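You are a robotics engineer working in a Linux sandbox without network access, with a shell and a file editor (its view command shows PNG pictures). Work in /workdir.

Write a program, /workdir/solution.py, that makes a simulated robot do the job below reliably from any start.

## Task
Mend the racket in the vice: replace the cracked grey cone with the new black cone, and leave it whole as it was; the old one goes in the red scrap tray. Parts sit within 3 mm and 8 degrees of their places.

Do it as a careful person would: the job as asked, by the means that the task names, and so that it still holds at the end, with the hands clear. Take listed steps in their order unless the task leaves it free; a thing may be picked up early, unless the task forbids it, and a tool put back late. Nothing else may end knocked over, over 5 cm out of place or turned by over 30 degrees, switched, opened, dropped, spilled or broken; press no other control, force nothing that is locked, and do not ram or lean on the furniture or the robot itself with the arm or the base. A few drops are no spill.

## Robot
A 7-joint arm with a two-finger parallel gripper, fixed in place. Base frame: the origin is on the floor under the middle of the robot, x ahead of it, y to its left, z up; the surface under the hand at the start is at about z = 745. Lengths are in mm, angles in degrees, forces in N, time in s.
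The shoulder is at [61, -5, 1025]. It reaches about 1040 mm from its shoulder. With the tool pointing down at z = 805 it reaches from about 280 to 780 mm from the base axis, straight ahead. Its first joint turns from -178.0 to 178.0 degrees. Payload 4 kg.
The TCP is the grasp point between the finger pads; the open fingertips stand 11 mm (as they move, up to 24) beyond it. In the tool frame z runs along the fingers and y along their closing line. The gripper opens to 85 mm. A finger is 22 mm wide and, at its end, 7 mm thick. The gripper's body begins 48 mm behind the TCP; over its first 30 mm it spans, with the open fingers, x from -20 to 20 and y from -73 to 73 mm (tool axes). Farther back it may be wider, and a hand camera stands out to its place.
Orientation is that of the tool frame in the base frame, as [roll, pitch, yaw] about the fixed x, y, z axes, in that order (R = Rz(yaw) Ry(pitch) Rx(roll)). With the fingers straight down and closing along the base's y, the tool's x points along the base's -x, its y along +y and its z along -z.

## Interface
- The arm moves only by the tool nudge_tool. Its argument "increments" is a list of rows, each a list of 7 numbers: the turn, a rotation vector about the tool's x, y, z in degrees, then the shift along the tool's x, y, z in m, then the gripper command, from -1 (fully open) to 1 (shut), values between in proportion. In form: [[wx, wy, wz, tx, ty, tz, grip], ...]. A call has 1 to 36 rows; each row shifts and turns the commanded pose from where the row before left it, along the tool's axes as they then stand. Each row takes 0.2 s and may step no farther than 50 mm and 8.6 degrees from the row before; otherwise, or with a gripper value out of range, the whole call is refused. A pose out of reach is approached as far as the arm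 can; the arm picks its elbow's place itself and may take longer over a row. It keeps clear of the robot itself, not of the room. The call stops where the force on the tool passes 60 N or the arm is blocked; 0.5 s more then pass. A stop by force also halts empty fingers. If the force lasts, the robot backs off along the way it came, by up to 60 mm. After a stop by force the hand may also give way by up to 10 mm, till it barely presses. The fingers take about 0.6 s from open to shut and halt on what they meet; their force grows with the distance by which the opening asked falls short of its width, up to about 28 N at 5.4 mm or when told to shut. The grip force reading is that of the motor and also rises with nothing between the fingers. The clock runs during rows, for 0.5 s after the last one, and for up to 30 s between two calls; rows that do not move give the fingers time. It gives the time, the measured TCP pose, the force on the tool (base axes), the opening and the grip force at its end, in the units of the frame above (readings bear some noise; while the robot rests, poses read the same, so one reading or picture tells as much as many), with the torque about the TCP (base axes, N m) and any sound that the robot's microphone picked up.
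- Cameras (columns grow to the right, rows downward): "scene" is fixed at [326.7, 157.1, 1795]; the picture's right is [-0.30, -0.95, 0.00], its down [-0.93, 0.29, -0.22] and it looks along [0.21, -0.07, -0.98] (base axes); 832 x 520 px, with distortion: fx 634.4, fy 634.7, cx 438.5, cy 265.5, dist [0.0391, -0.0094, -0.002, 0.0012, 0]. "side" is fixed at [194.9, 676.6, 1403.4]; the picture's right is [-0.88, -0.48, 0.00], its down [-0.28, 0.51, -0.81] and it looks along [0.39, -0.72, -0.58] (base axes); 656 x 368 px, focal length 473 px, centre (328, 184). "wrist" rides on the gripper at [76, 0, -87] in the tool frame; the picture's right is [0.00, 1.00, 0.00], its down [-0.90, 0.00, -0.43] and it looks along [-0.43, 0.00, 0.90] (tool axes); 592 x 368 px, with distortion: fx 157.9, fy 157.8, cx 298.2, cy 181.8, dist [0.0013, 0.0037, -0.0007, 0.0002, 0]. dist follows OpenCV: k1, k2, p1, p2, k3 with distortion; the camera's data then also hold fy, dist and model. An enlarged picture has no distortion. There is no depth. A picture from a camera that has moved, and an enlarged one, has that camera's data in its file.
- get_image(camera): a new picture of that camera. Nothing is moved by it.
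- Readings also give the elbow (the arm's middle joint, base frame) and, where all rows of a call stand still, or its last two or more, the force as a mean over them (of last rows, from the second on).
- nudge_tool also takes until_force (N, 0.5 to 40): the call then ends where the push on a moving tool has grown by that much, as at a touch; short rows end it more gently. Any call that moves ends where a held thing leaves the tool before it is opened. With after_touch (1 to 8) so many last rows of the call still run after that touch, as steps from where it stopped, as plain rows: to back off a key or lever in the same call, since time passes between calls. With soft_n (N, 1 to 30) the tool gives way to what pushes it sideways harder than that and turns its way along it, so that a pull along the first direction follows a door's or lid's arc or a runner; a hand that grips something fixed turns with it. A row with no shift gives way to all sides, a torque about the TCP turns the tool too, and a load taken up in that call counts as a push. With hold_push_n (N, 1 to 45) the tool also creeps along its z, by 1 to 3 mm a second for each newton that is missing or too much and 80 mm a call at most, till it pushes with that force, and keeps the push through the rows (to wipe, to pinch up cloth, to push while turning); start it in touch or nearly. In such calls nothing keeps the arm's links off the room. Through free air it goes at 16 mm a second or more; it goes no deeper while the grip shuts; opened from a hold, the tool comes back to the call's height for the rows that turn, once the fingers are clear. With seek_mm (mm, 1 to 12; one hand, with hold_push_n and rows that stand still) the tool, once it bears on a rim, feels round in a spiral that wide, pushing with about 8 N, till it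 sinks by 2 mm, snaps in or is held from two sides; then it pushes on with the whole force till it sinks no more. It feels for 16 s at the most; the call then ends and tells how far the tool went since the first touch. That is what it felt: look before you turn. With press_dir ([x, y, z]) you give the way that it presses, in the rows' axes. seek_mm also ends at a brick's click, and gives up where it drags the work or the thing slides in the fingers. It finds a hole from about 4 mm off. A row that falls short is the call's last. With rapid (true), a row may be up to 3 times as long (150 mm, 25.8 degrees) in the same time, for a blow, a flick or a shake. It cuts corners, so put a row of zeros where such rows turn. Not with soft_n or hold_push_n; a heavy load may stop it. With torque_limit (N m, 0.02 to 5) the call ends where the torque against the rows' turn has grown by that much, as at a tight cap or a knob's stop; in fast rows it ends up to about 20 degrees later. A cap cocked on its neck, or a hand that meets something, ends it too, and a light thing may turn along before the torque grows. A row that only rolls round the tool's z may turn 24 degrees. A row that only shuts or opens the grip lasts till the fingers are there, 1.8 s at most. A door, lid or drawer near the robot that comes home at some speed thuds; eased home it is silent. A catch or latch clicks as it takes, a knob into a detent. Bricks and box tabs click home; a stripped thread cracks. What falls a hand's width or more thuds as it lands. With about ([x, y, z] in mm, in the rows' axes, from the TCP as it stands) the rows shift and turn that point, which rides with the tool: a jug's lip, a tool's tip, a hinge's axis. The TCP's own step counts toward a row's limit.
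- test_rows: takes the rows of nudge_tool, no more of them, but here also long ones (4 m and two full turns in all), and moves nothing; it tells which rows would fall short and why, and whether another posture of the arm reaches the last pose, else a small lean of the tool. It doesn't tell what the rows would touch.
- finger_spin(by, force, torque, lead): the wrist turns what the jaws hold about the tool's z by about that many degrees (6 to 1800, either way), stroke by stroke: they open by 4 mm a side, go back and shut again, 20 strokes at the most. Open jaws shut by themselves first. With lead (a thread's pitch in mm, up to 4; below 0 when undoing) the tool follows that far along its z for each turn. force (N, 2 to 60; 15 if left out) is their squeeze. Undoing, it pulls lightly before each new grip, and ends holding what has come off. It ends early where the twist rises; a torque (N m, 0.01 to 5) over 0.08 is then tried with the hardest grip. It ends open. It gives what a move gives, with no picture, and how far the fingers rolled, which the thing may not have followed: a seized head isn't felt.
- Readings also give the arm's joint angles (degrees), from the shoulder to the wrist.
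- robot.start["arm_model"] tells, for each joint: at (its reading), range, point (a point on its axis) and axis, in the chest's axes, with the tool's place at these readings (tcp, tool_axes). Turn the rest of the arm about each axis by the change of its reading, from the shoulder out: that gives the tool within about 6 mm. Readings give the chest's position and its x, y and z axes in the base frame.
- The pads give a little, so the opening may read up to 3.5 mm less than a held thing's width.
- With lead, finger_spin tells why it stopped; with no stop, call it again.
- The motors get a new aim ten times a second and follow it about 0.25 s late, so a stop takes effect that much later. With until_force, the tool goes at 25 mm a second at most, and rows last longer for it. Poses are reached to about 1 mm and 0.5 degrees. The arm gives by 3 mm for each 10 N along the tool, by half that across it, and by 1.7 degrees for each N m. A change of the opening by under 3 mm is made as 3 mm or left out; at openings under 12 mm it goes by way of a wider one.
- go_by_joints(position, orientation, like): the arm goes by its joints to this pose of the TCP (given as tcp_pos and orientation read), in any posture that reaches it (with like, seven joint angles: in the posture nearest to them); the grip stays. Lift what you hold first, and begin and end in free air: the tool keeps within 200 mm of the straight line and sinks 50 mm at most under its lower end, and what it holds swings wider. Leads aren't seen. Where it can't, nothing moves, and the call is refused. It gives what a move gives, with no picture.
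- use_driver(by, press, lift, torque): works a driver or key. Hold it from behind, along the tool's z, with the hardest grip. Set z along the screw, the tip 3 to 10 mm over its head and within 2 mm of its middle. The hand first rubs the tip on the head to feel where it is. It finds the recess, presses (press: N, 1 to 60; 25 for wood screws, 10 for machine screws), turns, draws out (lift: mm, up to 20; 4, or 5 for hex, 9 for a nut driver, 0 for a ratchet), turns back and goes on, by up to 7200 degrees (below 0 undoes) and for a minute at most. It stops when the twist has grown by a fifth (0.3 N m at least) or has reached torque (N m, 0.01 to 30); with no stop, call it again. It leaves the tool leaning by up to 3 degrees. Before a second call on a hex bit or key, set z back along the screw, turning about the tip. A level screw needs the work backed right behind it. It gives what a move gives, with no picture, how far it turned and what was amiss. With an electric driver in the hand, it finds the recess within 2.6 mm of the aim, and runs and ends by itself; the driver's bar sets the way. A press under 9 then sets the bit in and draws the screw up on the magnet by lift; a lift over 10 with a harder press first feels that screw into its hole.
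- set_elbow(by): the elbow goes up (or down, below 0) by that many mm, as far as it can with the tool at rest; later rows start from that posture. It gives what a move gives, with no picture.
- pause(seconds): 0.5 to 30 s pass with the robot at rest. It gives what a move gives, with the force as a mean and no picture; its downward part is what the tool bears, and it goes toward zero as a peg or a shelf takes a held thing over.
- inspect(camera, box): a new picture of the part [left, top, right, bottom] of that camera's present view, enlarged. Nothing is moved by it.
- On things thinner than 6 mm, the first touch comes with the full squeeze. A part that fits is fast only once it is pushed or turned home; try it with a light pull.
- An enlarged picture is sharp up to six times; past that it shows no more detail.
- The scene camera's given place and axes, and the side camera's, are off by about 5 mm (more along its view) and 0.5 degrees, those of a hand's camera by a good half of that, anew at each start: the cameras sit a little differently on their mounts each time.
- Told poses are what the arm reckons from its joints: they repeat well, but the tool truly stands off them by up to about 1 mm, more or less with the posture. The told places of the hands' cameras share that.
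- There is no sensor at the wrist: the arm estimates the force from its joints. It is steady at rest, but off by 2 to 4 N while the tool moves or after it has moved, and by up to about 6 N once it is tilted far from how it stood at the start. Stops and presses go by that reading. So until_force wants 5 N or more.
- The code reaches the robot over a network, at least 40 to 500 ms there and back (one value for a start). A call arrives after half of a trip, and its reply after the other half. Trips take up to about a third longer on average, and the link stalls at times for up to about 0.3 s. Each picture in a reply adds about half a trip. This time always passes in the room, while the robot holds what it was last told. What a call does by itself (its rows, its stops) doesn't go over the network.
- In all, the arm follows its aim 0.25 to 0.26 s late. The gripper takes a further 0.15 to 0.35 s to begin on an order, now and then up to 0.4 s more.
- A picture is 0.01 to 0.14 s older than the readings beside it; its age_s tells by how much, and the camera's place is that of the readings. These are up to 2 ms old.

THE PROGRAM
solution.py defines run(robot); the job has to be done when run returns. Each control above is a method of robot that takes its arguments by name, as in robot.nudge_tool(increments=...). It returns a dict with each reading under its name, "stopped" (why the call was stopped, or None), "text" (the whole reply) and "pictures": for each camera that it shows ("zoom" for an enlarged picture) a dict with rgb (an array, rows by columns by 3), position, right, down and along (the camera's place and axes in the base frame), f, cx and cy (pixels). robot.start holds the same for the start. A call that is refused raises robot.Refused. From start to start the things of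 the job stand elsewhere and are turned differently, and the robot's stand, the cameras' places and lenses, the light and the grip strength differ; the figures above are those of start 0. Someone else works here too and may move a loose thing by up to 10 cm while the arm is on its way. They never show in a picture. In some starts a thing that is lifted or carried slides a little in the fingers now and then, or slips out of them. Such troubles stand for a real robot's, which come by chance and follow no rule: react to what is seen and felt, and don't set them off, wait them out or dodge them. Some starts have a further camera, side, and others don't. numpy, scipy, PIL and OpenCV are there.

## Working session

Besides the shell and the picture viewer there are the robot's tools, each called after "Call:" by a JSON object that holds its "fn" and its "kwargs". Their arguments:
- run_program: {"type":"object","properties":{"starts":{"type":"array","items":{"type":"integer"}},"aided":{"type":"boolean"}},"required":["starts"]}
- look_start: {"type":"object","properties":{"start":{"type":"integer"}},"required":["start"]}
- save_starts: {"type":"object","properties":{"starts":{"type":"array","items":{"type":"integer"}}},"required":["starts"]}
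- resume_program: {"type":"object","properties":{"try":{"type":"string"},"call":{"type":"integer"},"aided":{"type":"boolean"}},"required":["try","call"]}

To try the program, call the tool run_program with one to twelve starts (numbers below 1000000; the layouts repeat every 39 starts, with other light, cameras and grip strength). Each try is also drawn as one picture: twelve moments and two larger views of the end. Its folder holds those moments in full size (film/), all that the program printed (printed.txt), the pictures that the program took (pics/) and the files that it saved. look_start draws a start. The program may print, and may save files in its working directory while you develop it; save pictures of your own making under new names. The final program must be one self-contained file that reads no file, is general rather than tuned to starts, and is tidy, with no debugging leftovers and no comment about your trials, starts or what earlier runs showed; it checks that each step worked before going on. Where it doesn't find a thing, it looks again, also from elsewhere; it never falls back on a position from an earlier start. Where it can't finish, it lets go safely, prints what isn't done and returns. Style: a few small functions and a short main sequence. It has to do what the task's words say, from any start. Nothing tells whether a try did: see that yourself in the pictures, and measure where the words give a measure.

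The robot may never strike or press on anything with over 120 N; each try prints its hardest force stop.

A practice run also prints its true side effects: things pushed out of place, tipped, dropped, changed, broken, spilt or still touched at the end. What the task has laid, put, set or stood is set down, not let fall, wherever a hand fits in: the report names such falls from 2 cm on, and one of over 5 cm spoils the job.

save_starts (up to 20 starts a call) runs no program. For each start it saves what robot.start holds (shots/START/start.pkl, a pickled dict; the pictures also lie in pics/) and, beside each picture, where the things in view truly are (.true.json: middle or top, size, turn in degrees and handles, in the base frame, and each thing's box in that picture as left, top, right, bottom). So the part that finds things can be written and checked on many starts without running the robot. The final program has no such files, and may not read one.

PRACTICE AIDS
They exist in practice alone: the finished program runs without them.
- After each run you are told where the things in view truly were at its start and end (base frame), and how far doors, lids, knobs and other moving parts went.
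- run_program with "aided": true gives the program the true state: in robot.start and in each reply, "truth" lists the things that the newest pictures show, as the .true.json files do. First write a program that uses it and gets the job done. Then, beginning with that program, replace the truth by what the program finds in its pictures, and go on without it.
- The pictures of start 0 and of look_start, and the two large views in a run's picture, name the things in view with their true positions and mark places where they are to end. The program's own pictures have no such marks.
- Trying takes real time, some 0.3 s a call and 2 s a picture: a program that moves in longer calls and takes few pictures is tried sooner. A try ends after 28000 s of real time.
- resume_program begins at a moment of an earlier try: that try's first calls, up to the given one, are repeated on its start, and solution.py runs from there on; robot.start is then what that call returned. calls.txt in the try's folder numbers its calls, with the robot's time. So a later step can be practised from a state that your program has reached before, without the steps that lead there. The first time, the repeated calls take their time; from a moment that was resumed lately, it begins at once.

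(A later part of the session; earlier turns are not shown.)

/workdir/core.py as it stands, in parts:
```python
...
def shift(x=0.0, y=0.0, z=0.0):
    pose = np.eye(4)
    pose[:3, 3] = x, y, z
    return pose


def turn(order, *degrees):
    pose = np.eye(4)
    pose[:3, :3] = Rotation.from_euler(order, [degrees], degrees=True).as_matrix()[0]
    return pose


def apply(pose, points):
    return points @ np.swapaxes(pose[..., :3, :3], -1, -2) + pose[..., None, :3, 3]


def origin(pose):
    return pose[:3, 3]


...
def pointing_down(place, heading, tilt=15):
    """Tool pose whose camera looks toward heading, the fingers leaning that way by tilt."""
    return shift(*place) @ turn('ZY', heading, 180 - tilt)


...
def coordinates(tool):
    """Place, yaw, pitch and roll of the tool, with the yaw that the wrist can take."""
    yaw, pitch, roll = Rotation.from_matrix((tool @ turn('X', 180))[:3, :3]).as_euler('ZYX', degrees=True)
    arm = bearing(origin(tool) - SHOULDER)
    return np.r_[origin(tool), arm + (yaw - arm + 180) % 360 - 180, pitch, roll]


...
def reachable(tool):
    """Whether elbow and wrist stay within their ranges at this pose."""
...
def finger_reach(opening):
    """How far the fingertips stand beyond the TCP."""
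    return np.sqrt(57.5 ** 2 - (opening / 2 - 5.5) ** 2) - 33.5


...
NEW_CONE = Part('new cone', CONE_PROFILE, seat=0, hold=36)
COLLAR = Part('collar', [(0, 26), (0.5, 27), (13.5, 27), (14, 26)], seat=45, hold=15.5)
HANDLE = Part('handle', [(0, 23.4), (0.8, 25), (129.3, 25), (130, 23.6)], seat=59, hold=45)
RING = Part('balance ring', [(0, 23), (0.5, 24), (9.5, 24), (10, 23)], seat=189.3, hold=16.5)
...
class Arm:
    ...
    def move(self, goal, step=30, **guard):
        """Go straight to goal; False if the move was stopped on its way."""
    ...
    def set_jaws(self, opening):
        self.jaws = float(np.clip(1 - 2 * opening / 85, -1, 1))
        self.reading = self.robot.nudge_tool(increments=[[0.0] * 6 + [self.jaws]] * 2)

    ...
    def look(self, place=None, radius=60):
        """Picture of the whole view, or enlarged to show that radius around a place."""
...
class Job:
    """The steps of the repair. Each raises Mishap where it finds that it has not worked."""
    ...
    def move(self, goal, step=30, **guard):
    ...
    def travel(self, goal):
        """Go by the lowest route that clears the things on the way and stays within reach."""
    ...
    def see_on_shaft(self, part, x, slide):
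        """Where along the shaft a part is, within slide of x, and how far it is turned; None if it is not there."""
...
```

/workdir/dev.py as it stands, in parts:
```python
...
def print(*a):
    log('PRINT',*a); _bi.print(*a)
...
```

Call:
{"fn": "run_program", "kwargs": {"starts": [1000,1001,1002,1003,1004,1005,1006,1007,1008,1009,1010,1011]}}

```text
start 1000: the program ran to its end; ended at 419 s after 224 calls; force stops 0; side effects: none; picture: runs/040_start1000/film.png
truly, at the start (base frame, mm): new black cone middle [418.0, -38.0, 758.0], turned 61.0 degrees; blue collar middle [646.0, 12.0, 804.0], turned -90.0 degrees; orange racket handle middle [646.0, 85.0, 804.0], turned 90.0 degrees; balance ring middle [646.0, 155.0, 804.0], turned -90.0 degrees; white butt cap middle [646.0, 171.0, 805.0], turned -90.0 degrees; cracked grey cone middle [646.0, -17.0, 804.0], turned -90.0 degrees; red scrap tray top [664.0, 220.0, 749.0], turned 11.0 degrees
truly, at the end (base frame, mm): new black cone middle [646.0, -17.0, 804.0], turned 0.0 degrees; blue collar middle [646.0, 12.0, 804.0], turned 0.0 degrees; orange racket handle middle [646.0, 84.0, 804.0], turned -180.0 degrees; balance ring middle [646.0, 154.0, 804.0], turned -180.0 degrees; white butt cap middle [646.0, 171.0, 805.0], turned -30.0 degrees; cracked grey cone middle [664.0, 226.0, 761.0], turned -54.0 degrees; red scrap tray top [664.0, 220.0, 749.0], turned 11.0 degrees; red scrap tray middle [664.0, 220.0, 759.0], turned 11.0 degrees; handle leaflet middle [891.0, 120.0, 878.0], turned -88.0 degrees
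cone -0.1/3 collar -0.7/-5 -0.6/-2 handle -0.5/1 ring -0.5/-2 [-0.7/-4 -0.3/-12 -0.6/5 -1.0/5 -0.3/-0 ] The collar is on its seat, but has rolled by 12 degrees.
The racket is together with the new cone, and the old one is in the tray.

start 1001: the program ran to its end; ended at 409 s after 233 calls; force stops 0; side effects: none; picture: runs/040_start1001/film.png
truly, at the start (base frame, mm): new black cone middle [421.0, -37.0, 758.0], turned 59.0 degrees; blue collar middle [596.0, 162.0, 804.0], turned -90.0 degrees; orange racket handle middle [596.0, 235.0, 804.0], turned 90.0 degrees; balance ring middle [596.0, 305.0, 804.0], turned -90.0 degrees; white butt cap middle [596.0, 321.0, 805.0], turned -90.0 degrees; cracked grey cone middle [596.0, 133.0, 804.0], turned -90.0 degrees; red scrap tray top [495.0, 227.0, 749.0], turned -27.0 degrees; red scrap tray middle [495.0, 227.0, 759.0], turned -27.0 degrees; handle leaflet middle [763.0, 219.0, 878.0], turned -82.0 degrees
truly, at the end (base frame, mm): new black cone middle [596.0, 133.0, 804.0], turned 0.0 degrees; blue collar middle [596.0, 162.0, 804.0], turned -180.0 degrees; orange racket handle middle [596.0, 234.0, 804.0], turned 0.0 degrees; balance ring middle [596.0, 304.0, 804.0], turned -180.0 degrees; white butt cap middle [596.0, 321.0, 805.0], turned -1.0 degrees; cracked grey cone middle [495.0, 226.0, 763.0], turned 72.0 degrees; red scrap tray top [495.0, 227.0, 749.0], turned -27.0 degrees; red scrap tray middle [495.0, 227.0, 759.0], turned -27.0 degrees; handle leaflet middle [763.0, 219.0, 878.0], turned -82.0 degrees
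cone -1.4/15 -1.2/1 collar -1.4/1 handle -1.4/1 ring -2.0/6 -2.7/0 [0.2/-5 -0.3/8 -1.4/-5 -1.8/10 -1.1/-1 ] The collar is on its seat, but has rolled by 8 degrees.
The balance ring is on its seat, but has rolled by 10 degrees.
The racket is together with the new cone, and the old one is in the tray.

start 1002: the program ran to its end; ended at 584 s after 295 calls; force stops 0; side effects: none; picture: runs/040_start1002/film.png
truly, at the start (base frame, mm): new black cone middle [375.0, -22.0, 758.0], turned 59.0 degrees; blue collar middle [596.0, 162.0, 804.0], turned -90.0 degrees; orange racket handle middle [596.0, 234.0, 804.0], turned 90.0 degrees; balance ring middle [596.0, 304.0, 804.0], turned -90.0 degrees; white butt cap middle [596.0, 321.0, 805.0], turned -90.0 degrees; cracked grey cone middle [596.0, 133.0, 804.0], turned -90.0 degrees; red scrap tray top [689.0, 301.0, 749.0], turned -23.0 degrees
truly, at the end (base frame, mm): new black cone middle [596.0, 132.0, 804.0], turned 0.0 degrees; blue collar middle [596.0, 162.0, 804.0], turned 0.0 degrees; orange racket handle middle [596.0, 234.0, 804.0], turned -180.0 degrees; balance ring middle [596.0, 304.0, 804.0], turned 0.0 degrees; white butt cap middle [596.0, 321.0, 805.0], turned -1.0 degrees; cracked grey cone middle [689.0, 300.0, 761.0], turned 54.0 degrees; red scrap tray top [689.0, 301.0, 749.0], turned -23.0 degrees; red scrap tray middle [689.0, 301.0, 759.0], turned -23.0 degrees; handle leaflet middle [880.0, 210.0, 878.0], turned -90.0 degrees
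cone 0.2/1 collar -0.2/-10 -0.2/2 handle -0.6/-5 -0.4/2 ring -0.6/5 -0.5/6 -0.8/5 -0.6/-3 [-0.5/-12 -0.3/-5 -0.7/8 -0.9/-3 0.0/0 ] The new cone is on its seat, but has rolled by 12 degrees.
The handle is on its seat, but has rolled by 8 degrees.
The racket is together with the new cone, and the old one is in the tray.

start 1003: the program ran to its end; ended at 429 s after 228 calls; force stops 0; side effects: none; picture: runs/040_start1003/film.png
truly, at the start (base frame, mm): new black cone middle [398.0, -100.0, 758.0], turned 78.0 degrees; blue collar middle [596.0, 12.0, 804.0], turned -90.0 degrees; orange racket handle middle [596.0, 85.0, 804.0], turned 90.0 degrees; balance ring middle [596.0, 155.0, 804.0], turned -90.0 degrees; white butt cap middle [596.0, 171.0, 805.0], turned -90.0 degrees; cracked grey cone middle [596.0, -17.0, 804.0], turned -90.0 degrees; red scrap tray top [487.0, 44.0, 749.0], turned -162.0 degrees; red scrap tray middle [487.0, 44.0, 759.0], turned -162.0 degrees
truly, at the end (base frame, mm): new black cone middle [596.0, -17.0, 804.0], turned 0.0 degrees; blue collar middle [596.0, 12.0, 804.0], turned -180.0 degrees; orange racket handle middle [596.0, 84.0, 804.0], turned 0.0 degrees; balance ring middle [596.0, 154.0, 804.0], turned 0.0 degrees; white butt cap middle [596.0, 171.0, 805.0], turned 0.0 degrees; cracked grey cone middle [488.0, 42.0, 761.0], turned 108.0 degrees; red scrap tray top [487.0, 44.0, 749.0], turned -162.0 degrees; red scrap tray middle [487.0, 44.0, 759.0], turned -162.0 degrees; handle leaflet middle [794.0, -41.0, 878.0], turned -94.0 degrees
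cone -0.3/2 collar -0.8/2 handle -0.2/-5 -0.2/1 ring -1.2/-3 [-0.4/-7 -0.9/1 0.0/-2 -1.1/-3 -0.3/-0 ] The racket is together with the new cone, and the old one is in the tray.

start 1004: the program ran to its end; ended at 623 s after 280 calls; force stops 0; side effects: none; picture: runs/040_start1004/film.png
truly, at the start (base frame, mm): new black cone middle [383.0, -84.0, 758.0], turned 77.0 degrees; blue collar middle [596.0, 12.0, 804.0], turned -90.0 degrees; orange racket handle middle [596.0, 85.0, 804.0], turned 90.0 degrees; balance ring middle [596.0, 155.0, 804.0], turned -90.0 degrees; white butt cap middle [596.0, 171.0, 805.0], turned -90.0 degrees; cracked grey cone middle [596.0, -17.0, 804.0], turned -90.0 degrees; red scrap tray top [674.0, 30.0, 749.0], turned 62.0 degrees
truly, at the end (base frame, mm): new black cone middle [596.0, -17.0, 804.0], turned 0.0 degrees; blue collar middle [596.0, 12.0, 804.0], turned 0.0 degrees; orange racket handle middle [596.0, 84.0, 804.0], turned 0.0 degrees; balance ring middle [596.0, 154.0, 804.0], turned -180.0 degrees; white butt cap middle [596.0, 171.0, 805.0], turned 0.0 degrees; cracked grey cone middle [674.0, 29.0, 761.0], turned -18.0 degrees; red scrap tray top [674.0, 30.0, 749.0], turned 62.0 degrees; red scrap tray middle [674.0, 30.0, 759.0], turned 62.0 degrees; handle leaflet middle [871.0, 26.0, 878.0], turned -93.0 degrees
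cone -0.0/-2 collar -0.7/5 -0.5/-5 -0.4/5 -0.6/-3 handle -0.5/-4 ring -1.0/5 -0.6/6 -0.8/-1 [-0.6/-15 -0.6/-10 -1.0/-8 -0.5/7 -0.0/-1 ] The new cone is on its seat, but has rolled by 15 degrees.
The collar is on its seat, but has rolled by 10 degrees.
The racket is together with the new cone, and the old one is in the tray.

start 1005: the program ran to its end; ended at 506 s after 256 calls; force stops 0; side effects: none; picture: runs/040_start1005/film.png
truly, at the start (base frame, mm): new black cone middle [526.0, 104.0, 758.0], turned 65.0 degrees; blue collar middle [646.0, 212.0, 804.0], turned -90.0 degrees; orange racket handle middle [646.0, 285.0, 804.0], turned 90.0 degrees; balance ring middle [646.0, 355.0, 804.0], turned -90.0 degrees; white butt cap middle [646.0, 371.0, 805.0], turned -90.0 degrees; cracked grey cone middle [646.0, 183.0, 804.0], turned -90.0 degrees; red scrap tray top [641.0, 384.0, 749.0], turned 127.0 degrees
truly, at the end (base frame, mm): new black cone middle [646.0, 183.0, 804.0], turned 0.0 degrees; blue collar middle [646.0, 212.0, 804.0], turned -180.0 degrees; orange racket handle middle [646.0, 284.0, 804.0], turned 0.0 degrees; balance ring middle [646.0, 354.0, 804.0], turned 0.0 degrees; white butt cap middle [646.0, 371.0, 805.0], turned -179.0 degrees; cracked grey cone middle [627.0, 402.0, 763.0], turned -69.0 degrees; red scrap tray top [641.0, 384.0, 749.0], turned 127.0 degrees; red scrap tray middle [641.0, 384.0, 759.0], turned 127.0 degrees; handle leaflet middle [902.0, 383.0, 878.0], turned -91.0 degrees
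cone -0.3/1 collar -0.6/7 -0.7/11 -1.0/3 handle -1.1/-4 ring -0.9/-4 -1.3/-4 [-0.6/-12 -0.5/4 -0.5/-3 -1.2/-1 -0.5/1 ] The new cone is on its seat, but has rolled by 12 degrees.
The racket is together with the new cone, and the old one is in the tray.

start 1006: the program ran to its end; ended at 587 s after 275 calls; force stops 0; side effects: none; picture: runs/040_start1006/film.png
truly, at the start (base frame, mm): new black cone middle [546.0, -237.0, 758.0], turned 52.0 degrees; blue collar middle [696.0, -138.0, 804.0], turned -90.0 degrees; orange racket handle middle [696.0, -65.0, 804.0], turned 90.0 degrees; balance ring middle [696.0, 5.0, 804.0], turned -90.0 degrees; white butt cap middle [696.0, 21.0, 805.0], turned -90.0 degrees; cracked grey cone middle [696.0, -167.0, 804.0], turned -90.0 degrees; red scrap tray top [714.0, -124.0, 749.0], turned -127.0 degrees
truly, at the end (base frame, mm): new black cone middle [696.0, -167.0, 804.0], turned 0.0 degrees; blue collar middle [696.0, -138.0, 804.0], turned 0.0 degrees; orange racket handle middle [696.0, -66.0, 804.0], turned -180.0 degrees; balance ring middle [696.0, 4.0, 804.0], turned -180.0 degrees; white butt cap middle [696.0, 21.0, 805.0], turned 0.0 degrees; cracked grey cone middle [732.0, -128.0, 761.0], turned 180.0 degrees; red scrap tray top [714.0, -124.0, 749.0], turned -127.0 degrees; red scrap tray middle [714.0, -124.0, 759.0], turned -127.0 degrees; handle leaflet middle [980.0, -14.0, 878.0], turned -91.0 degrees
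cone 0.4/-2 collar -0.3/9 0.1/5 -0.1/6 0.6/5 0.2/11 handle -0.3/1 ring -1.5/-0 [-0.5/-18 -0.3/-6 0.3/2 -1.1/1 -0.3/-1 ] The new cone is on its seat, but has rolled by 18 degrees.
The racket is together with the new cone, and the old one is in the tray.

start 1007: the program ran to its end; ended at 531 s after 274 calls; force stops 0; side effects: none; picture: runs/040_start1007/film.png
truly, at the start (base frame, mm): new black cone middle [424.0, -27.0, 758.0], turned 95.0 degrees; blue collar middle [596.0, 62.0, 804.0], turned -90.0 degrees; orange racket handle middle [596.0, 135.0, 804.0], turned 90.0 degrees; balance ring middle [596.0, 205.0, 804.0], turned -90.0 degrees; white butt cap middle [596.0, 221.0, 805.0], turned -90.0 degrees; cracked grey cone middle [596.0, 33.0, 804.0], turned -90.0 degrees; red scrap tray top [628.0, 65.0, 749.0], turned 111.0 degrees
truly, at the end (base frame, mm): new black cone middle [596.0, 33.0, 804.0], turned 0.0 degrees; blue collar middle [596.0, 62.0, 805.0], turned -180.0 degrees; orange racket handle middle [596.0, 134.0, 804.0], turned 0.0 degrees; balance ring middle [596.0, 204.0, 804.0], turned -180.0 degrees; white butt cap middle [596.0, 221.0, 805.0], turned 0.0 degrees; cracked grey cone middle [638.0, 59.0, 761.0], turned 180.0 degrees; red scrap tray top [628.0, 65.0, 749.0], turned 111.0 degrees; red scrap tray middle [628.0, 65.0, 759.0], turned 111.0 degrees; handle leaflet middle [850.0, 18.0, 878.0], turned -92.0 degrees
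cone 0.2/-2 collar -0.4/4 handle -0.3/1 ring -0.8/5 -0.8/-4 -0.3/5 -0.6/-4 -0.9/-4 [-0.3/-4 -0.5/3 -0.7/-9 -0.7/11 0.1/-1 ] The handle is on its seat, but has rolled by 9 degrees.
The balance ring is on its seat, but has rolled by 11 degrees.
The racket is together with the new cone, and the old one is in the tray.

start 1008: the program ran to its end; ended at 486 s after 242 calls; force stops 0; side effects: none; picture: runs/040_start1008/film.png
truly, at the start (base frame, mm): new black cone middle [622.0, -57.0, 758.0], turned 103.0 degrees; blue collar middle [696.0, 12.0, 804.0], turned -90.0 degrees; orange racket handle middle [696.0, 84.0, 804.0], turned 90.0 degrees; balance ring middle [696.0, 154.0, 804.0], turned -90.0 degrees; white butt cap middle [696.0, 171.0, 805.0], turned -90.0 degrees; cracked grey cone middle [696.0, -17.0, 804.0], turned -90.0 degrees; red scrap tray top [719.0, 210.0, 749.0], turned -175.0 degrees; red scrap tray middle [719.0, 210.0, 759.0], turned -175.0 degrees
truly, at the end (base frame, mm): new black cone middle [696.0, -17.0, 804.0], turned 0.0 degrees; blue collar middle [696.0, 12.0, 804.0], turned 0.0 degrees; orange racket handle middle [696.0, 84.0, 804.0], turned 0.0 degrees; balance ring middle [696.0, 154.0, 804.0], turned 0.0 degrees; white butt cap middle [696.0, 171.0, 805.0], turned -2.0 degrees; cracked grey cone middle [711.0, 215.0, 761.0], turned -72.0 degrees; red scrap tray top [719.0, 210.0, 749.0], turned -175.0 degrees; red scrap tray middle [719.0, 210.0, 759.0], turned -175.0 degrees; handle leaflet middle [940.0, 166.0, 878.0], turned -95.0 degrees
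cone 0.1/-1 collar -0.4/6 -0.3/1 handle -0.8/5 -0.2/-1 ring -0.9/-1 [-0.6/-9 0.3/-9 -1.0/-6 -0.5/3 -0.2/-0 ] The new cone is on its seat, but has rolled by 9 degrees.
The collar is on its seat, but has rolled by 9 degrees.
The racket is together with the new cone, and the old one is in the tray.

start 1009: the program ran to its end; ended at 509 s after 241 calls; force stops 0; side effects: none; picture: runs/040_start1009/film.png
truly, at the start (base frame, mm): new black cone middle [487.0, -110.0, 758.0], turned 102.0 degrees; blue collar middle [596.0, 62.0, 804.0], turned -90.0 degrees; orange racket handle middle [596.0, 135.0, 804.0], turned 90.0 degrees; balance ring middle [596.0, 205.0, 804.0], turned -90.0 degrees; white butt cap middle [596.0, 221.0, 805.0], turned -90.0 degrees; cracked grey cone middle [596.0, 33.0, 804.0], turned -90.0 degrees; red scrap tray top [442.0, 49.0, 749.0], turned -143.0 degrees; red scrap tray middle [442.0, 49.0, 759.0], turned -143.0 degrees
truly, at the end (base frame, mm): new black cone middle [596.0, 33.0, 804.0], turned 0.0 degrees; blue collar middle [596.0, 62.0, 804.0], turned -1.0 degrees; orange racket handle middle [596.0, 134.0, 804.0], turned 0.0 degrees; balance ring middle [596.0, 204.0, 804.0], turned -180.0 degrees; white butt cap middle [596.0, 221.0, 805.0], turned 0.0 degrees; cracked grey cone middle [443.0, 48.0, 761.0], turned 126.0 degrees; red scrap tray top [442.0, 49.0, 749.0], turned -143.0 degrees; red scrap tray middle [442.0, 49.0, 759.0], turned -143.0 degrees; handle leaflet middle [802.0, 38.0, 878.0], turned -94.0 degrees
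cone 0.2/0 collar -0.1/10 -0.4/2 handle -0.6/5 -0.3/-2 ring -1.6/-2 [-0.3/-9 -0.5/-1 -0.8/-4 -1.5/2 -0.6/-1 ] The new cone is on its seat, but has rolled by 9 degrees.
The racket is together with the new cone, and the old one is in the tray.

start 1010: the program ran to its end; ended at 421 s after 225 calls; force stops 0; side effects: none; picture: runs/040_start1010/film.png
truly, at the start (base frame, mm): new black cone middle [407.0, 80.0, 758.0], turned 73.0 degrees; blue collar middle [596.0, 162.0, 804.0], turned -90.0 degrees; orange racket handle middle [596.0, 234.0, 804.0], turned 90.0 degrees; balance ring middle [596.0, 304.0, 804.0], turned -90.0 degrees; white butt cap middle [596.0, 321.0, 805.0], turned -90.0 degrees; cracked grey cone middle [596.0, 133.0, 804.0], turned -90.0 degrees; red scrap tray top [669.0, 349.0, 749.0], turned 80.0 degrees
truly, at the end (base frame, mm): new black cone middle [596.0, 132.0, 804.0], turned 0.0 degrees; blue collar middle [596.0, 162.0, 804.0], turned 0.0 degrees; orange racket handle middle [596.0, 234.0, 804.0], turned 0.0 degrees; balance ring middle [596.0, 304.0, 804.0], turned 180.0 degrees; white butt cap middle [596.0, 321.0, 805.0], turned 0.0 degrees; cracked grey cone middle [670.0, 347.0, 761.0], turned 0.0 degrees; red scrap tray top [669.0, 349.0, 749.0], turned 80.0 degrees; red scrap tray middle [669.0, 349.0, 759.0], turned 80.0 degrees; handle leaflet middle [858.0, 285.0, 878.0], turned -89.0 degrees
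cone 0.2/1 collar -0.0/1 handle -0.2/-1 ring -1.0/-10 -0.3/-0 [-0.6/-13 0.4/-10 -0.9/-10 -0.1/9 -0.4/-1 ] The new cone is on its seat, but has rolled by 13 degrees.
The collar is on its seat, but has rolled by 10 degrees.
The handle is on its seat, but has rolled by 10 degrees.
The balance ring is on its seat, but has rolled by 9 degrees.
The racket is together with the new cone, and the old one is in the tray.

start 1011: the program ran to its end; ended at 490 s after 259 calls; force stops 0; side effects: none; picture: runs/040_start1011/film.png
truly, at the start (base frame, mm): new black cone middle [558.0, -44.0, 758.0], turned 84.0 degrees; blue collar middle [596.0, 12.0, 804.0], turned -90.0 degrees; orange racket handle middle [596.0, 85.0, 804.0], turned 90.0 degrees; balance ring middle [596.0, 155.0, 804.0], turned -90.0 degrees; white butt cap middle [596.0, 171.0, 805.0], turned -90.0 degrees; cracked grey cone middle [596.0, -17.0, 804.0], turned -90.0 degrees; red scrap tray top [431.0, -29.0, 749.0], turned 38.0 degrees; red scrap tray middle [431.0, -29.0, 759.0], turned 38.0 degrees
truly, at the end (base frame, mm): new black cone middle [596.0, -17.0, 805.0], turned -1.0 degrees; blue collar middle [596.0, 12.0, 804.0], turned -179.0 degrees; orange racket handle middle [596.0, 84.0, 804.0], turned 0.0 degrees; balance ring middle [596.0, 154.0, 804.0], turned -180.0 degrees; white butt cap middle [596.0, 171.0, 805.0], turned 0.0 degrees; cracked grey cone middle [433.0, -28.0, 761.0], turned 126.0 degrees; red scrap tray top [431.0, -29.0, 749.0], turned 38.0 degrees; handle leaflet middle [835.0, 177.0, 878.0], turned -93.0 degrees; red scrap tray middle [431.0, -29.0, 759.0], turned 38.0 degrees
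cone -0.1/2 collar -0.1/10 -0.6/10 -0.7/5 -0.9/1 handle -0.5/-1 ring -1.6/2 [-0.9/-4 -0.4/6 -0.5/-1 -2.0/9 -0.5/-2 ] The balance ring is on its seat, but has rolled by 9 degrees.
The racket is together with the new cone, and the old one is in the tray.
```

```bash
cd /workdir; python3 -c "import mujoco" 2>&1 | tail -1; for r in 022 023 024 025 026 027 028 029 030 031 032 033 034 035 036; do for d in $(ls -d runs/${r}_* | head -2); do echo "$d: $(head -c 700 $d/printed.txt | tr '\n' '|')"; done; done
```

```text
runs/022_start55: balance ring -8.9 -> -11.2 (0.4) target 0|balance ring -11.2 -> 12.0 (0.1) target 12|balance ring 12.0 -> -11.9 (0.1) target 0|balance ring -11.9 -> -14.9 (0.1) target -12|balance ring -14.9 -> -8.7 (3.2) target 0|all            cone   3.5(0.0) collar -14.6(0.0) handle -15.6(0.0) ring  -8.3(0.6)|collar -14.7 -> -5.4 (3.4) target 0|collar -5.4 -> 13.7 (0.1) target 12|collar 13.7 -> -7.6 (1.7) target 0|collar -7.6 -> -13.4 (0.0) target -12|collar -13.4 -> -6.9 (1.0) target 0|all            cone   5.2(0.1) collar  -6.8(1.1) handle -13.9(0.0) ring -14.2(0.1)|handle -13.9 -> 3.3 (0.1) target 0|handle 3.3 -> 13.7 (0.1) target 12|handle 13.7 -> 2.5 (0.9) target 0|handle 2.5 -> -7.4 (1.9) target -12
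runs/023_start22:   offs 0.65 0.29 0.26 0.27 0.26 -> cone 6.2(0.6)|  offs -0.42 -0.39 -0.37 -0.35 -0.07 -> collar 1.6(0.2)|  offs -0.21 -0.20 -> handle 6.5(1.6)|  offs -0.43 -0.45 -0.53 -0.45 -0.30 -> ring -1.6(0.8)|end cone 3.9(0.0) collar 0.8(0.0) handle 8.2(0.0) ring -11.1(0.0)|The racket is mended and the cracked cone is in the tray.|
runs/023_start28:   offs 0.15 -> cone 5.8(0.7)|  offs -0.36 -0.38 -0.30 -0.30 -0.28 -> collar 13.2(0.2)|  offs -0.34 -0.30 -0.36 -0.26 -0.33 -> handle -0.5(0.0)|  offs -0.68 -0.66 -0.58 -0.47 -0.12 -> ring -5.1(0.4)|end cone 4.9(0.0) collar 12.2(0.0) handle -1.9(0.0) ring -4.0(0.0)|The racket is mended and the cracked cone is in the tray.|
runs/024_start22: cone 12.6(0.1) | collar -7.6(2.3) | handle -10.1(0.1) | ring -7.4(2.7) | end cone 12.9(0.0) collar -11.7(0.0) handle -10.0(0.0) ring -10.2(0.0)|The racket is mended and the cracked cone is in the tray.|
runs/024_start28: cone -0.8(0.1) | collar -5.2(0.3) | handle -9.8(1.8) | ring -10.0(0.3) | end cone 4.6(0.0) collar -12.0(0.0) handle -9.8(0.0) ring -9.7(0.0)|The racket is mended and the cracked cone is in the tray.|
runs/025_start22: cone 0.1/2.7; collar -0.1/0.4; handle 0.0/4.8; ring -1.4/-9.3; cone -0.2/2.7; collar -0.3/0.1; handle -0.0/4.7; ring -1.3/-1.5; cap 0.1/0.1; The racket is mended.|
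runs/025_start25: cone -0.3/-1.0; collar 0.0/11.6; cone -0.1/2.6; collar 0.0/-12.0; cone -0.6/3.9; collar -0.0/-10.8; Not done: the collar is not in line with its place.|
runs/026_start22: back 0 cage 0 z 0  12.1(0|-2.9)  12.0(0|-4.1)  13.4(0|-0.5) -14.0(0| 1.2) -13.7(0| 2.8)|back 0 cage 0 z -3  11.8(0|-3.6)   6.2(0|-3.9)   0.3(2|-0.2)  -0.4(0| 0.2)  -6.8(0| 1.8)|back 0 cage 0 z -6   6.7(0|-4.1)   2.3(1|-5.1)   8.8(1|-2.6)  -0.9(1|-0.6)  -3.1(0| 1.6)|back 0 cage 1 z 0  15.0(0|-2.6)  13.2(0| 0.1)  -1.1(0| 0.6) -13.0(0| 2.7) -13.9(0| 3.6)|back 0 cage 1 z -3  -5.9(2|-1.8)   9.8(0|-0.9)   6.0(0| 1.4)   2.1(0| 1.5)  -3.0(1| 1.2)|back 0 cage 1 z -6   7.0(0|-3.8)   1.4(0|-2.7)  10.7(1|-3.1)   4.9(1|-1.3)  -2.0(0| 1.7)|back 1 cage 0 z 0  12.6(0|-3.0)  13.0(0|-0.5)  13.7(0|-0.7) -14.1(0| 1.5) -14.6(0| 1.3)|back 1 cage 0 z -3  13.2(0|-4.6)  13.8(0|-2.2)   2.3(0| 0.6)   4.5(0|-0.1)  -9.5
runs/026_start25: back 0 cage 0 z 0  12.7(0|-2.8)   7.4(2|-3.1)  13.0(0|-1.8)  -2.2(1|-0.2) -13.5(0|-0.6)|back 0 cage 0 z -3  11.7(1|-4.1)   4.9(2|-2.6)   5.1(2|-1.1)  -7.4(3|-1.2)  -7.3(2|-0.6)|back 0 cage 0 z -6  12.7(0|-7.4)   3.7(3|-5.9)   5.2(3|-4.1)   5.8(3|-4.5)   0.7(0|-0.7)|back 0 cage 1 z 0  12.6(0|-5.0)  13.9(0|-2.2)   0.7(0| 1.2)  -8.7(2| 0.0) -12.8(0| 0.1)|back 0 cage 1 z -3  12.2(0|-5.1)  12.7(0|-4.8)  12.2(0|-2.1)  16.0(0|-1.5)   9.4(2| 0.1)|back 0 cage 1 z -6   7.9(2|-5.9)   8.2(2|-6.9)   4.8(2|-2.7)   9.6(1|-1.7)   8.0(3|-1.4)|back 1 cage 0 z 0  12.1(0|-3.6)  13.2(0|-4.3)  12.3(0| 0.1)  -1.3(2| 0.9) -16.1(0| 4.0)|back 1 cage 0 z -3  10.3(1|-6.5)   6.2(1|-2.5)  -1.2(2|-0.8)  -5.4(2|-1.8)  -7.7
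runs/027_start22: cone 2.1(0); collar 13.0(0); handle 5.1(1); ring 6.4(1); END -0.2/3.5; -0.3/14.3; 0.0/10.3; -1.1/9.5; -0.2/-1.8; The racket is mended.|
runs/027_start25: cone 2.8(0); collar 12.4(0); handle 7.0(1); ring 6.6(2); END -0.9/4.2; -0.8/13.4; -0.0/12.0; -1.2/9.1; -0.5/-1.2; The racket is mended.|
runs/028_start22: cone -6.7(0); collar -8.3(1); handle -1.6(0); ring -7.6(2); END -0.4/-9.1; 0.1/-9.0; -0.0/-2.2; -1.3/-8.7; -0.0/-1.8; The racket is mended.|
runs/028_start25: cone -5.9(0); collar -6.3(3); handle -3.7(1); ring -0.9(0); END -0.5/-7.3; -0.4/-9.9; 0.0/-7.6; -0.7/-0.6; -0.5/-0.0; The racket is mended.|
runs/029_start22: cone -6.0(0); collar -9.1(1); handle -4.6(0); ring -6.1(1); END 0.0/-8.1; 0.2/-14.9; -0.0/-5.0; -1.3/-8.7; 0.4/-1.2; The racket is mended.|
runs/029_start25: cone -6.4(0); collar -8.4(2); handle -5.3(3); ring 3.5(2); END -0.7/-8.8; -0.4/-12.7; 0.0/-7.9; -0.2/9.1; -0.4/-0.7; The racket is mended.|
runs/030_start22: cone 1.9(0); collar -2.7(1); handle -0.8(0); ring 5.9(1); END 0.1/1.7; -0.3/-5.1; -0.0/-1.5; -0.9/8.3; 0.3/0.4; The racket is mended.|
runs/030_start25: cone -3.1(0); collar 5.8(3); handle 4.8(0); ring 1.7(3); END -0.8/-1.4; -0.5/12.2; 0.0/8.7; -1.0/9.4; -0.3/-1.8; The racket is mended.|
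runs/031_start22: cone 0 (1.2) collar 1 (1.2) handle -1 (1.2) ring -1 (1.2) cap -0 (1.2) END -3 -1 -1 -1 -0 The racket is mended.|
runs/031_start25: cone 5 (1.2) collar 0 (1.2) handle 6 10 12 9 8 11 5 11 (2.5) ring 10 9 5 -7 -11 -12 -16 -18 (0.9) cap -1 (0.9) END 14 19 17 -15 -1 Not done: the new cone is not in line with its place.|
runs/032_start25: |cone walls 1.5 0.2 [-0.8>0.1>0.3 x0.5 r4] [-0.3>0.3>0.4 x0.4 r3] [0.2>0.4>0.3 x0.4 r-4] [0.7>0.6>0.6 x0.5 r-5] [1.2>0.5>0.8 x0.6 r-8] |collar walls 1.4 0.1 [-0.8>0.2>0.3 x0.4 r8] [-0.3>0.2>0.4 x0.4 r12] [0.2>0.3>0.7 x0.2 r8] [0.7>0.5>0.8 x0.0 r7] [1.2>0.8>1.1 x0.4 r2] |handle walls 1.0 0.1 [-0.8>-0.2>-0.1 x0.4 r5] [-0.3>0.0>0.3 x1.1 r15] [0.2>0.6>0.6 x1.2 r12] [0.7>0.8>0.9 x1.1 r11] [1.2>0.6>0.7 x1.3 r8] |ring walls 1.2 -0.0 [-0.8>0.0>0.1 x0.4 r-9] [-0.3>-0.1>0.1 x0.1 r9] [0.2>0.1>0.3 x0.6 r-0] [0.7>0.4>0.3 x0.4 r0] [1.2>0.9>0.8 x0.1 r-7] |END 0.7/-11; 0.1/-7; 0.8/7; 0.4/-13; 0.5/-1; The racket is mended.|
runs/032_start28: |cone walls 1.0 -0.1 [-0.8>0.0>-0.2 x0.5 r4] [-0.3>-0.2>-0.1 x0.0 r4] [0.2>0.0>0.2 x0.2 r4] [0.7>0.7>0.5 x0.7 r-6] [1.2>0.7>0.4 x0.3 r-8] |collar walls 1.1 -0.1 [-0.8>-0.1>0.3 x0.4 r6] [-0.3>-0.0>0.1 x0.3 r14] [0.2>-0.1>0.2 x0.4 r12] [0.7>0.8>0.8 x0.3 r10] [1.2>1.2>0.7 x0.6 r1] |handle walls 1.0 0.1 [-0.8>0.0>0.0 x0.5 r8] [-0.3>0.0>0.2 x0.9 r12] [0.2>-0.1>0.0 x1.3 r10] [0.7>-0.1>0.3 x1.3 r9] [1.2>0.9>0.6 x0.4 r7] |ring walls 0.9 -0.3 [-0.8>-0.2>-0.1 x0.5 r7] [-0.3>-0.2>-0.1 x0.2 r9] [0.2>0.1>0.1 x0.5 r5] [0.7>0.5>-0.2 x0.5 r4] [1.2>0.9>0.3 x0.0 r0] |END 0.9/-15; 0.6/10; 1.2/6; 0.9/-0; 0.3/-1; The racket is mended.|
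runs/033_start25: |cone 1>1 | 45: -2>-2 | 0: 5>5 | 45: -6>-6 |collar -3>-1 | 45: -10>-11 | 0: -12>-12 | 45: 17>17 |handle -3>-3 | 45: 4>7 | 0: 4>4 | 45: 4>0 |ring 0>0 | 45: 10>10 | 0: 13>13 | 45: 10>10 |END 0.7/-12; 0.5/16; 0.5/2; 0.8/14; 0.4/-0; The racket is mended.|
runs/033_start28: |cone 14>14 | 45: 15>15 | 0: 11>12 | 45: 14>14 |collar 16>16 | 45: 21>22 | 0: -10>-10 | 45: -13>-13 |handle 5>12 | 45: 7>6 | 0: 8>8 | 45: 6>6 |ring 7>8 | 45: 9>9 | 0: 12>11 | 45: 12>12 |END 0.4/15; 0.2/-14; 0.7/10; 0.5/14; 0.3/0; The racket is mended.|
runs/034_start25: |cone A4 B12 C12 D14 E12 E9 D14 C14 B15 A12 |collar A13 B10 C15 D12 E13 E10 D11 C15 B12 A12 |handle A1 B11 C9 D12 E12 E12 D12 C12 B13 A11 |ring A2 B2 C6 D11 E12 E9 D11 C8 B10 A6 |END 1.0/10; 0.6/9; 1.1/10; 0.7/9; 0.5/-2; The racket is mended.|
runs/034_start28: |cone A4 B5 C4 D4 E3 E2 D3 C5 B5 A5 |collar A11 B16 C12 D12 E10 E13 D16 C12 B12 A13 |handle A9 B12 C15 D17 E15 E15 D15 C18 B-23 A-20 |ring A9 B12 C8 D11 E11 E5 D9 C8 B8 A9 |END 0.4/15; 0.4/15; 0.3/-16; 0.6/9; 0.3/-1; The racket is mended.|
runs/035_start22: cone 5 2 collar 1 handle 5 3 ring 5 0 cap -0 END 7 13 4 2 -0 Not done: the collar is not in line with its place.|
runs/035_start25: cone 4 collar 14 2 handle -1 ring 0 cap -1 END 8 10 -1 1 -1 Not done: the new cone is not in line with its place.|
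runs/036_start25: |cone a0:5  a-5:-1  a-10:-11  a-15:-12  b-6:2  b-12:2  b-18:2  |collar a0:5  a-5:9  a-10:-6  a-15:-12  b-6:-2  b-12:6  b-18:9  |handle a0:-3  a-5:4  a-10:-11  a-15:-15  b-6:8  b-12:-4  b-18:11  |ring a0:-7  a-5:-6  a-10:-8  a-15:-12  b-6:-11  b-12:-15  b-18:-20  |END 6 12 14 -20|
runs/036_start28: |cone a0:4  a-5:-2  a-10:-6  a-15:-14  b-6:2  b-12:4  b-18:5  |collar a0:13  a-5:-7  a-10:-7  a-15:-12  b-6:12  b-12:11  b-18:-1  |handle a0:7  a-5:-1  a-10:-17  a-15:-14  b-6:8  b-12:8  b-18:-3  |ring a0:-2  a-5:-6  a-10:-8  a-15:-12  b-6:-4  b-12:-6  b-18:-8  |END 14 6 -12 -9|
```

```bash
cd /workdir; for r in 037 038; do for d in $(ls -d runs/${r}_*); do echo "$d: $(head -c 500 $d/printed.txt | tr '\n' '|')"; done; done; for d in runs/026_* runs/036_*; do echo $d; cat $d/printed.txt | cut -c1-200; done
```

```text
runs/037_start22: ring 5 5 1 [-5 5 -5 -5 -1 ] The racket is mended.|
runs/037_start25: ring -5 5 -5 5 -2 [-11 -14 -15 2 -1 ] cone -11 -6 -6 -6 -9 collar -6 2 handle -11 -3 [-11 -1 -1 11 !0 ] park: the fingers missed the butt cap|ring -2 mount: the hand met something on its way down|mount: the hand met something on its way down|mount: the hand met something on its way down|mount: the hand met something on its way down|mount: the hand met something on its way down|Stopped: the hand met something on its way down. Not done: mount butt cap, inspect|
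runs/037_start28: ring -2 [4 2 0 -6 0 ] The racket is mended.|
runs/037_start34: ring 2 [-5 -5 -4 -1 -1 ] The racket is mended.|
runs/037_start37: ring -4 -4 5 -4 -4 [-8 -17 -6 -7 -1 ] cone -9 -2 collar -17 -7 -1 [-1 -4 -10 -9 -1 ] ring -10 -4 8 2 [-1 -13 -12 4 -1 ] collar -13 -2 handle -7 -1 [13 8 1 11 -1 ] ring 11 -0 [13 12 -0 7 -1 ] ring 8 1 [13 12 -0 -4 -2 ] cone 13 -4 -1 collar -11 -1 [-2 -2 12 10 -2 ] ring 10 0 [-2 -7 12 3 -2 ] Not done: setting straight the collar, handle.|
runs/037_start89: ring -1 [-4 -12 -8 6 -1 ] collar -11 2 handle -8 0 [-3 6 6 9 -1 ] ring 10 -5 -1 [-4 1 4 -5 -2 ] The racket is mended.|
runs/038_start22: cone 0.2/1 collar -0.1/12 -0.3/-0 handle 1.5/5 1.2/-1 ring 1.3/0 [-0.4/-0 -0.2/-6 0.4/10 -0.7/2 -0.1/-1 ] Not done: setting straight the handle.|
runs/038_start25: cone -0.4/-2 collar -0.3/12 -0.2/4 handle 1.5/1 ring 1.0/-2 [-0.1/-5 -0.4/11 -0.5/8 -0.7/2 -0.7/-1 ] Not done: setting straight the collar.|
runs/038_start28: cone 0.5/-2 collar 0.0/2 handle -0.0/-6 -0.7/7 0.3/-8 -0.0/4 ring 1.4/4 [0.0/-5 0.1/-12 -0.0/4 -1.2/5 -0.0/-1 ] Not done: setting straight the collar.|
runs/038_start34: cone -0.1/3 collar -0.3/6 1.7/7 1.0/12 0.0/-4 handle -0.3/-0 ring 1.4/6 1.8/6 1.5/6 -0.2/2 [-0.2/4 0.3/-1 0.1/10 0.3/6 0.2/-0 ] Not done: setting straight the handle.|
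runs/038_start37: cone -0.3/-0 collar -0.6/6 0.3/-1 handle 1.8/1 ring -0.8/-4 [-1.1/-3 -0.4/6 -0.4/-7 -1.2/-7 -0.6/-1 ] The racket is mended.|
runs/038_start89: cone -0.0/2 collar -0.3/-1 handle 0.9/-5 0.1/-1 ring 0.8/1 [-1.6/0 -0.0/9 -0.3/-2 -0.3/2 -0.1/0 ] Not done: setting straight the collar.|
runs/026_start22
back 0 cage 0 z 0  12.1(0|-2.9)  12.0(0|-4.1)  13.4(0|-0.5) -14.0(0| 1.2) -13.7(0| 2.8)
back 0 cage 0 z -3  11.8(0|-3.6)   6.2(0|-3.9)   0.3(2|-0.2)  -0.4(0| 0.2)  -6.8(0| 1.8)
back 0 cage 0 z -6   6.7(0|-4.1)   2.3(1|-5.1)   8.8(1|-2.6)  -0.9(1|-0.6)  -3.1(0| 1.6)
back 0 cage 1 z 0  15.0(0|-2.6)  13.2(0| 0.1)  -1.1(0| 0.6) -13.0(0| 2.7) -13.9(0| 3.6)
back 0 cage 1 z -3  -5.9(2|-1.8)   9.8(0|-0.9)   6.0(0| 1.4)   2.1(0| 1.5)  -3.0(1| 1.2)
back 0 cage 1 z -6   7.0(0|-3.8)   1.4(0|-2.7)  10.7(1|-3.1)   4.9(1|-1.3)  -2.0(0| 1.7)
back 1 cage 0 z 0  12.6(0|-3.0)  13.0(0|-0.5)  13.7(0|-0.7) -14.1(0| 1.5) -14.6(0| 1.3)
back 1 cage 0 z -3  13.2(0|-4.6)  13.8(0|-2.2)   2.3(0| 0.6)   4.5(0|-0.1)  -9.5(0| 0.9)
back 1 cage 0 z -6  11.9(1|-4.9)   6.3(0|-3.5)   6.1(0|-2.6)  -5.8(1|-2.0)   0.6(6| 0.2)
back 1 cage 1 z 0  -2.7(6|-3.9)  -9.8(3|-1.8)   2.9(0| 0.9)   6.3(0| 0.7) -14.6(0| 0.9)
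back 1 cage 1 z -3   6.0(0|-5.1)   3.2(0|-3.0)   6.5(0|-0.5)   5.0(1| 0.7)   0.5(10| 2.1)
back 1 cage 1 z -6   7.9(0|-5.2)  17.2(0|-5.1)   2.0(0|-3.9)   7.0(0|-3.2)   8.3(1|-0.8)
runs/026_start25
back 0 cage 0 z 0  12.7(0|-2.8)   7.4(2|-3.1)  13.0(0|-1.8)  -2.2(1|-0.2) -13.5(0|-0.6)
back 0 cage 0 z -3  11.7(1|-4.1)   4.9(2|-2.6)   5.1(2|-1.1)  -7.4(3|-1.2)  -7.3(2|-0.6)
back 0 cage 0 z -6  12.7(0|-7.4)   3.7(3|-5.9)   5.2(3|-4.1)   5.8(3|-4.5)   0.7(0|-0.7)
back 0 cage 1 z 0  12.6(0|-5.0)  13.9(0|-2.2)   0.7(0| 1.2)  -8.7(2| 0.0) -12.8(0| 0.1)
back 0 cage 1 z -3  12.2(0|-5.1)  12.7(0|-4.8)  12.2(0|-2.1)  16.0(0|-1.5)   9.4(2| 0.1)
back 0 cage 1 z -6   7.9(2|-5.9)   8.2(2|-6.9)   4.8(2|-2.7)   9.6(1|-1.7)   8.0(3|-1.4)
back 1 cage 0 z 0  12.1(0|-3.6)  13.2(0|-4.3)  12.3(0| 0.1)  -1.3(2| 0.9) -16.1(0| 4.0)
back 1 cage 0 z -3  10.3(1|-6.5)   6.2(1|-2.5)  -1.2(2|-0.8)  -5.4(2|-1.8)  -7.7(3| 1.3)
back 1 cage 0 z -6   8.3(1|-7.2)   8.2(4|-6.6)   5.3(2|-4.0)   5.5(0|-0.5)   7.7(0| 0.1)
back 1 cage 1 z 0   1.0(7|-3.0)   6.4(1|-3.1)   4.5(1| 0.2)   5.3(0|-0.2) -10.1(1| 1.6)
back 1 cage 1 z -3   5.8(0|-5.1)   4.6(2|-2.2)   5.5(0|-2.2)   5.5(0|-1.1)  -7.5(0| 1.1)
back 1 cage 1 z -6   5.8(3|-5.1)   8.0(0|-4.2)   8.4(0|-0.9)  13.6(4|-1.6)  10.5(4|-0.3)
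runs/036_start25

cone a0:5  a-5:-1  a-10:-11  a-15:-12  b-6:2  b-12:2  b-18:2  
collar a0:5  a-5:9  a-10:-6  a-15:-12  b-6:-2  b-12:6  b-18:9  
handle a0:-3  a-5:4  a-10:-11  a-15:-15  b-6:8  b-12:-4  b-18:11  
ring a0:-7  a-5:-6  a-10:-8  a-15:-12  b-6:-11  b-12:-15  b-18:-20  
END 6 12 14 -20
runs/036_start28

cone a0:4  a-5:-2  a-10:-6  a-15:-14  b-6:2  b-12:4  b-18:5  
collar a0:13  a-5:-7  a-10:-7  a-15:-12  b-6:12  b-12:11  b-18:-1  
handle a0:7  a-5:-1  a-10:-17  a-15:-14  b-6:8  b-12:8  b-18:-3  
ring a0:-2  a-5:-6  a-10:-8  a-15:-12  b-6:-4  b-12:-6  b-18:-8  
END 14 6 -12 -9
runs/036_start89

cone a0:2  a-5:1  a-10:-8  a-15:-12  b-6:-7  b-12:4  b-18:4  
collar a0:8  a-5:-2  a-10:-11  a-15:-12  b-6:-11  b-12:-0  b-18:-0  
handle a0:12  a-5:-3  a-10:-6  a-15:-11  b-6:1  b-12:-3  b-18:-1  
ring a0:8  a-5:-4  a-10:-5  a-15:-11  b-6:2  b-12:0  b-18:11  
END 6 10 -7 6
```

```bash
cd /workdir; cat state55.py | head -30; cat > exp_level.py <<'EOF'

# ---- fingertip levelling experiment
Job.square=lambda self,part: None
TOUCH={NEW_CONE:30,COLLAR:7,HANDLE:65,RING:4.5}
def level(self,part,roll,depth=1.5):
    b=self.bench
    hand=b.shaft@turn('X',-18*b.side())@pointing_down((0,0,0),0,-18); hand[:3,3]=0
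    corners=np.array([(x,y,finger_reach(0)) for x in(-10,10) for y in(-7,7)])
    corner=min(apply(hand,corners),key=lambda c:c[2])
    way=np.radians(roll-2*np.sign(roll))*part.width/2
    def at(y,z): return shift(*origin(b.shaft@shift(part.seat+TOUCH[part],y,part.width/2+z))-corner)@hand
    self.arm.set_jaws(0)
    self.travel(at(-way/2,12))
    self.move(at(-way/2,3),3)
    self.move(at(-way/2,-depth),1); p0=self.arm.tool; f=self.arm.reading['wrist_force'][2]
    if SHOT[0]>0:
        SHOT[0]-=1; self.arm.look(origin(b.shaft@shift(part.seat+TOUCH[part],0,10)),40)
    self.move(at(way/2,-depth),0.7); p1=self.arm.tool
    self.move(at(way/2,12),2)
    return way,(inv(b.shaft)[:3,:3]@origin(p1-p0))[1],f
SHOT=[4]
def inspect(self):
    parts=[NEW_CONE,COLLAR,HANDLE,RING]
    def all_():
        self.arm.set_jaws(60)
        m={p:self.see_on_shaft(p,p.seat,6) or (np.inf,0) for p in parts}
        _bi.print('['+' '.join('%.0f'%m[p][1] for p in parts)+']',end=' '); return m
    m=all_()
    for k in range(8):
        p=max(parts,key=lambda p:abs(m[p][1]))
        if abs(m[p][1])<5: break
        w,d,f=level(self,p,m[p][1]); _bi.print(p.name.split()[-1],'%.1f/%.1f'%(w,d),end=' ')
        m=all_()
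    self.arm.robot.pause(seconds=20); all_()
Job.inspect=inspect
Job.report=lambda self:None
EOF
cat core.py dev.py exp_level.py > solution.py; python3 -c "
from solution import *
for side in (1,):
    h=turn('Z',90)@turn('X',-18*side)@pointing_down((0,0,0),0,-18); print(h[:3,2].round(2).tolist(), coordinates(shift(646,355,830)@h), reachable(shift(646,355,830)@h), reachable(shift(696,255,830)@h))
"
```

```text
_STATE=dict(shaft=np.array([[0.00042791943681021085, -0.9999999084424736, 0.0, 645.2200819146698], [0.9999999084424736, 0.00042791943681021085, 0.0, 10.747397364078893], [0.0, 0.0, 1.0, 804.7993906807903], [0.0, 0.0, 0.0, 1.0]]),tray=np.array([[-0.23665507765842764, -0.9715937289929798, 0.0, 522.9848215331303], [0.9715937289929798, -0.2366550776584276, 0.0, 159.88422881287804], [0.0, 0.0, 1.0, 745.0], [0.0, 0.0, 0.0, 1.0]]),err=np.array([0.6154373934738228, 2.3893648091054294, -1.0193912265751746]))
[0.29, -0.31, -0.9] [646.  355.  830.  -95.7 -17.1  18.9] True True
```

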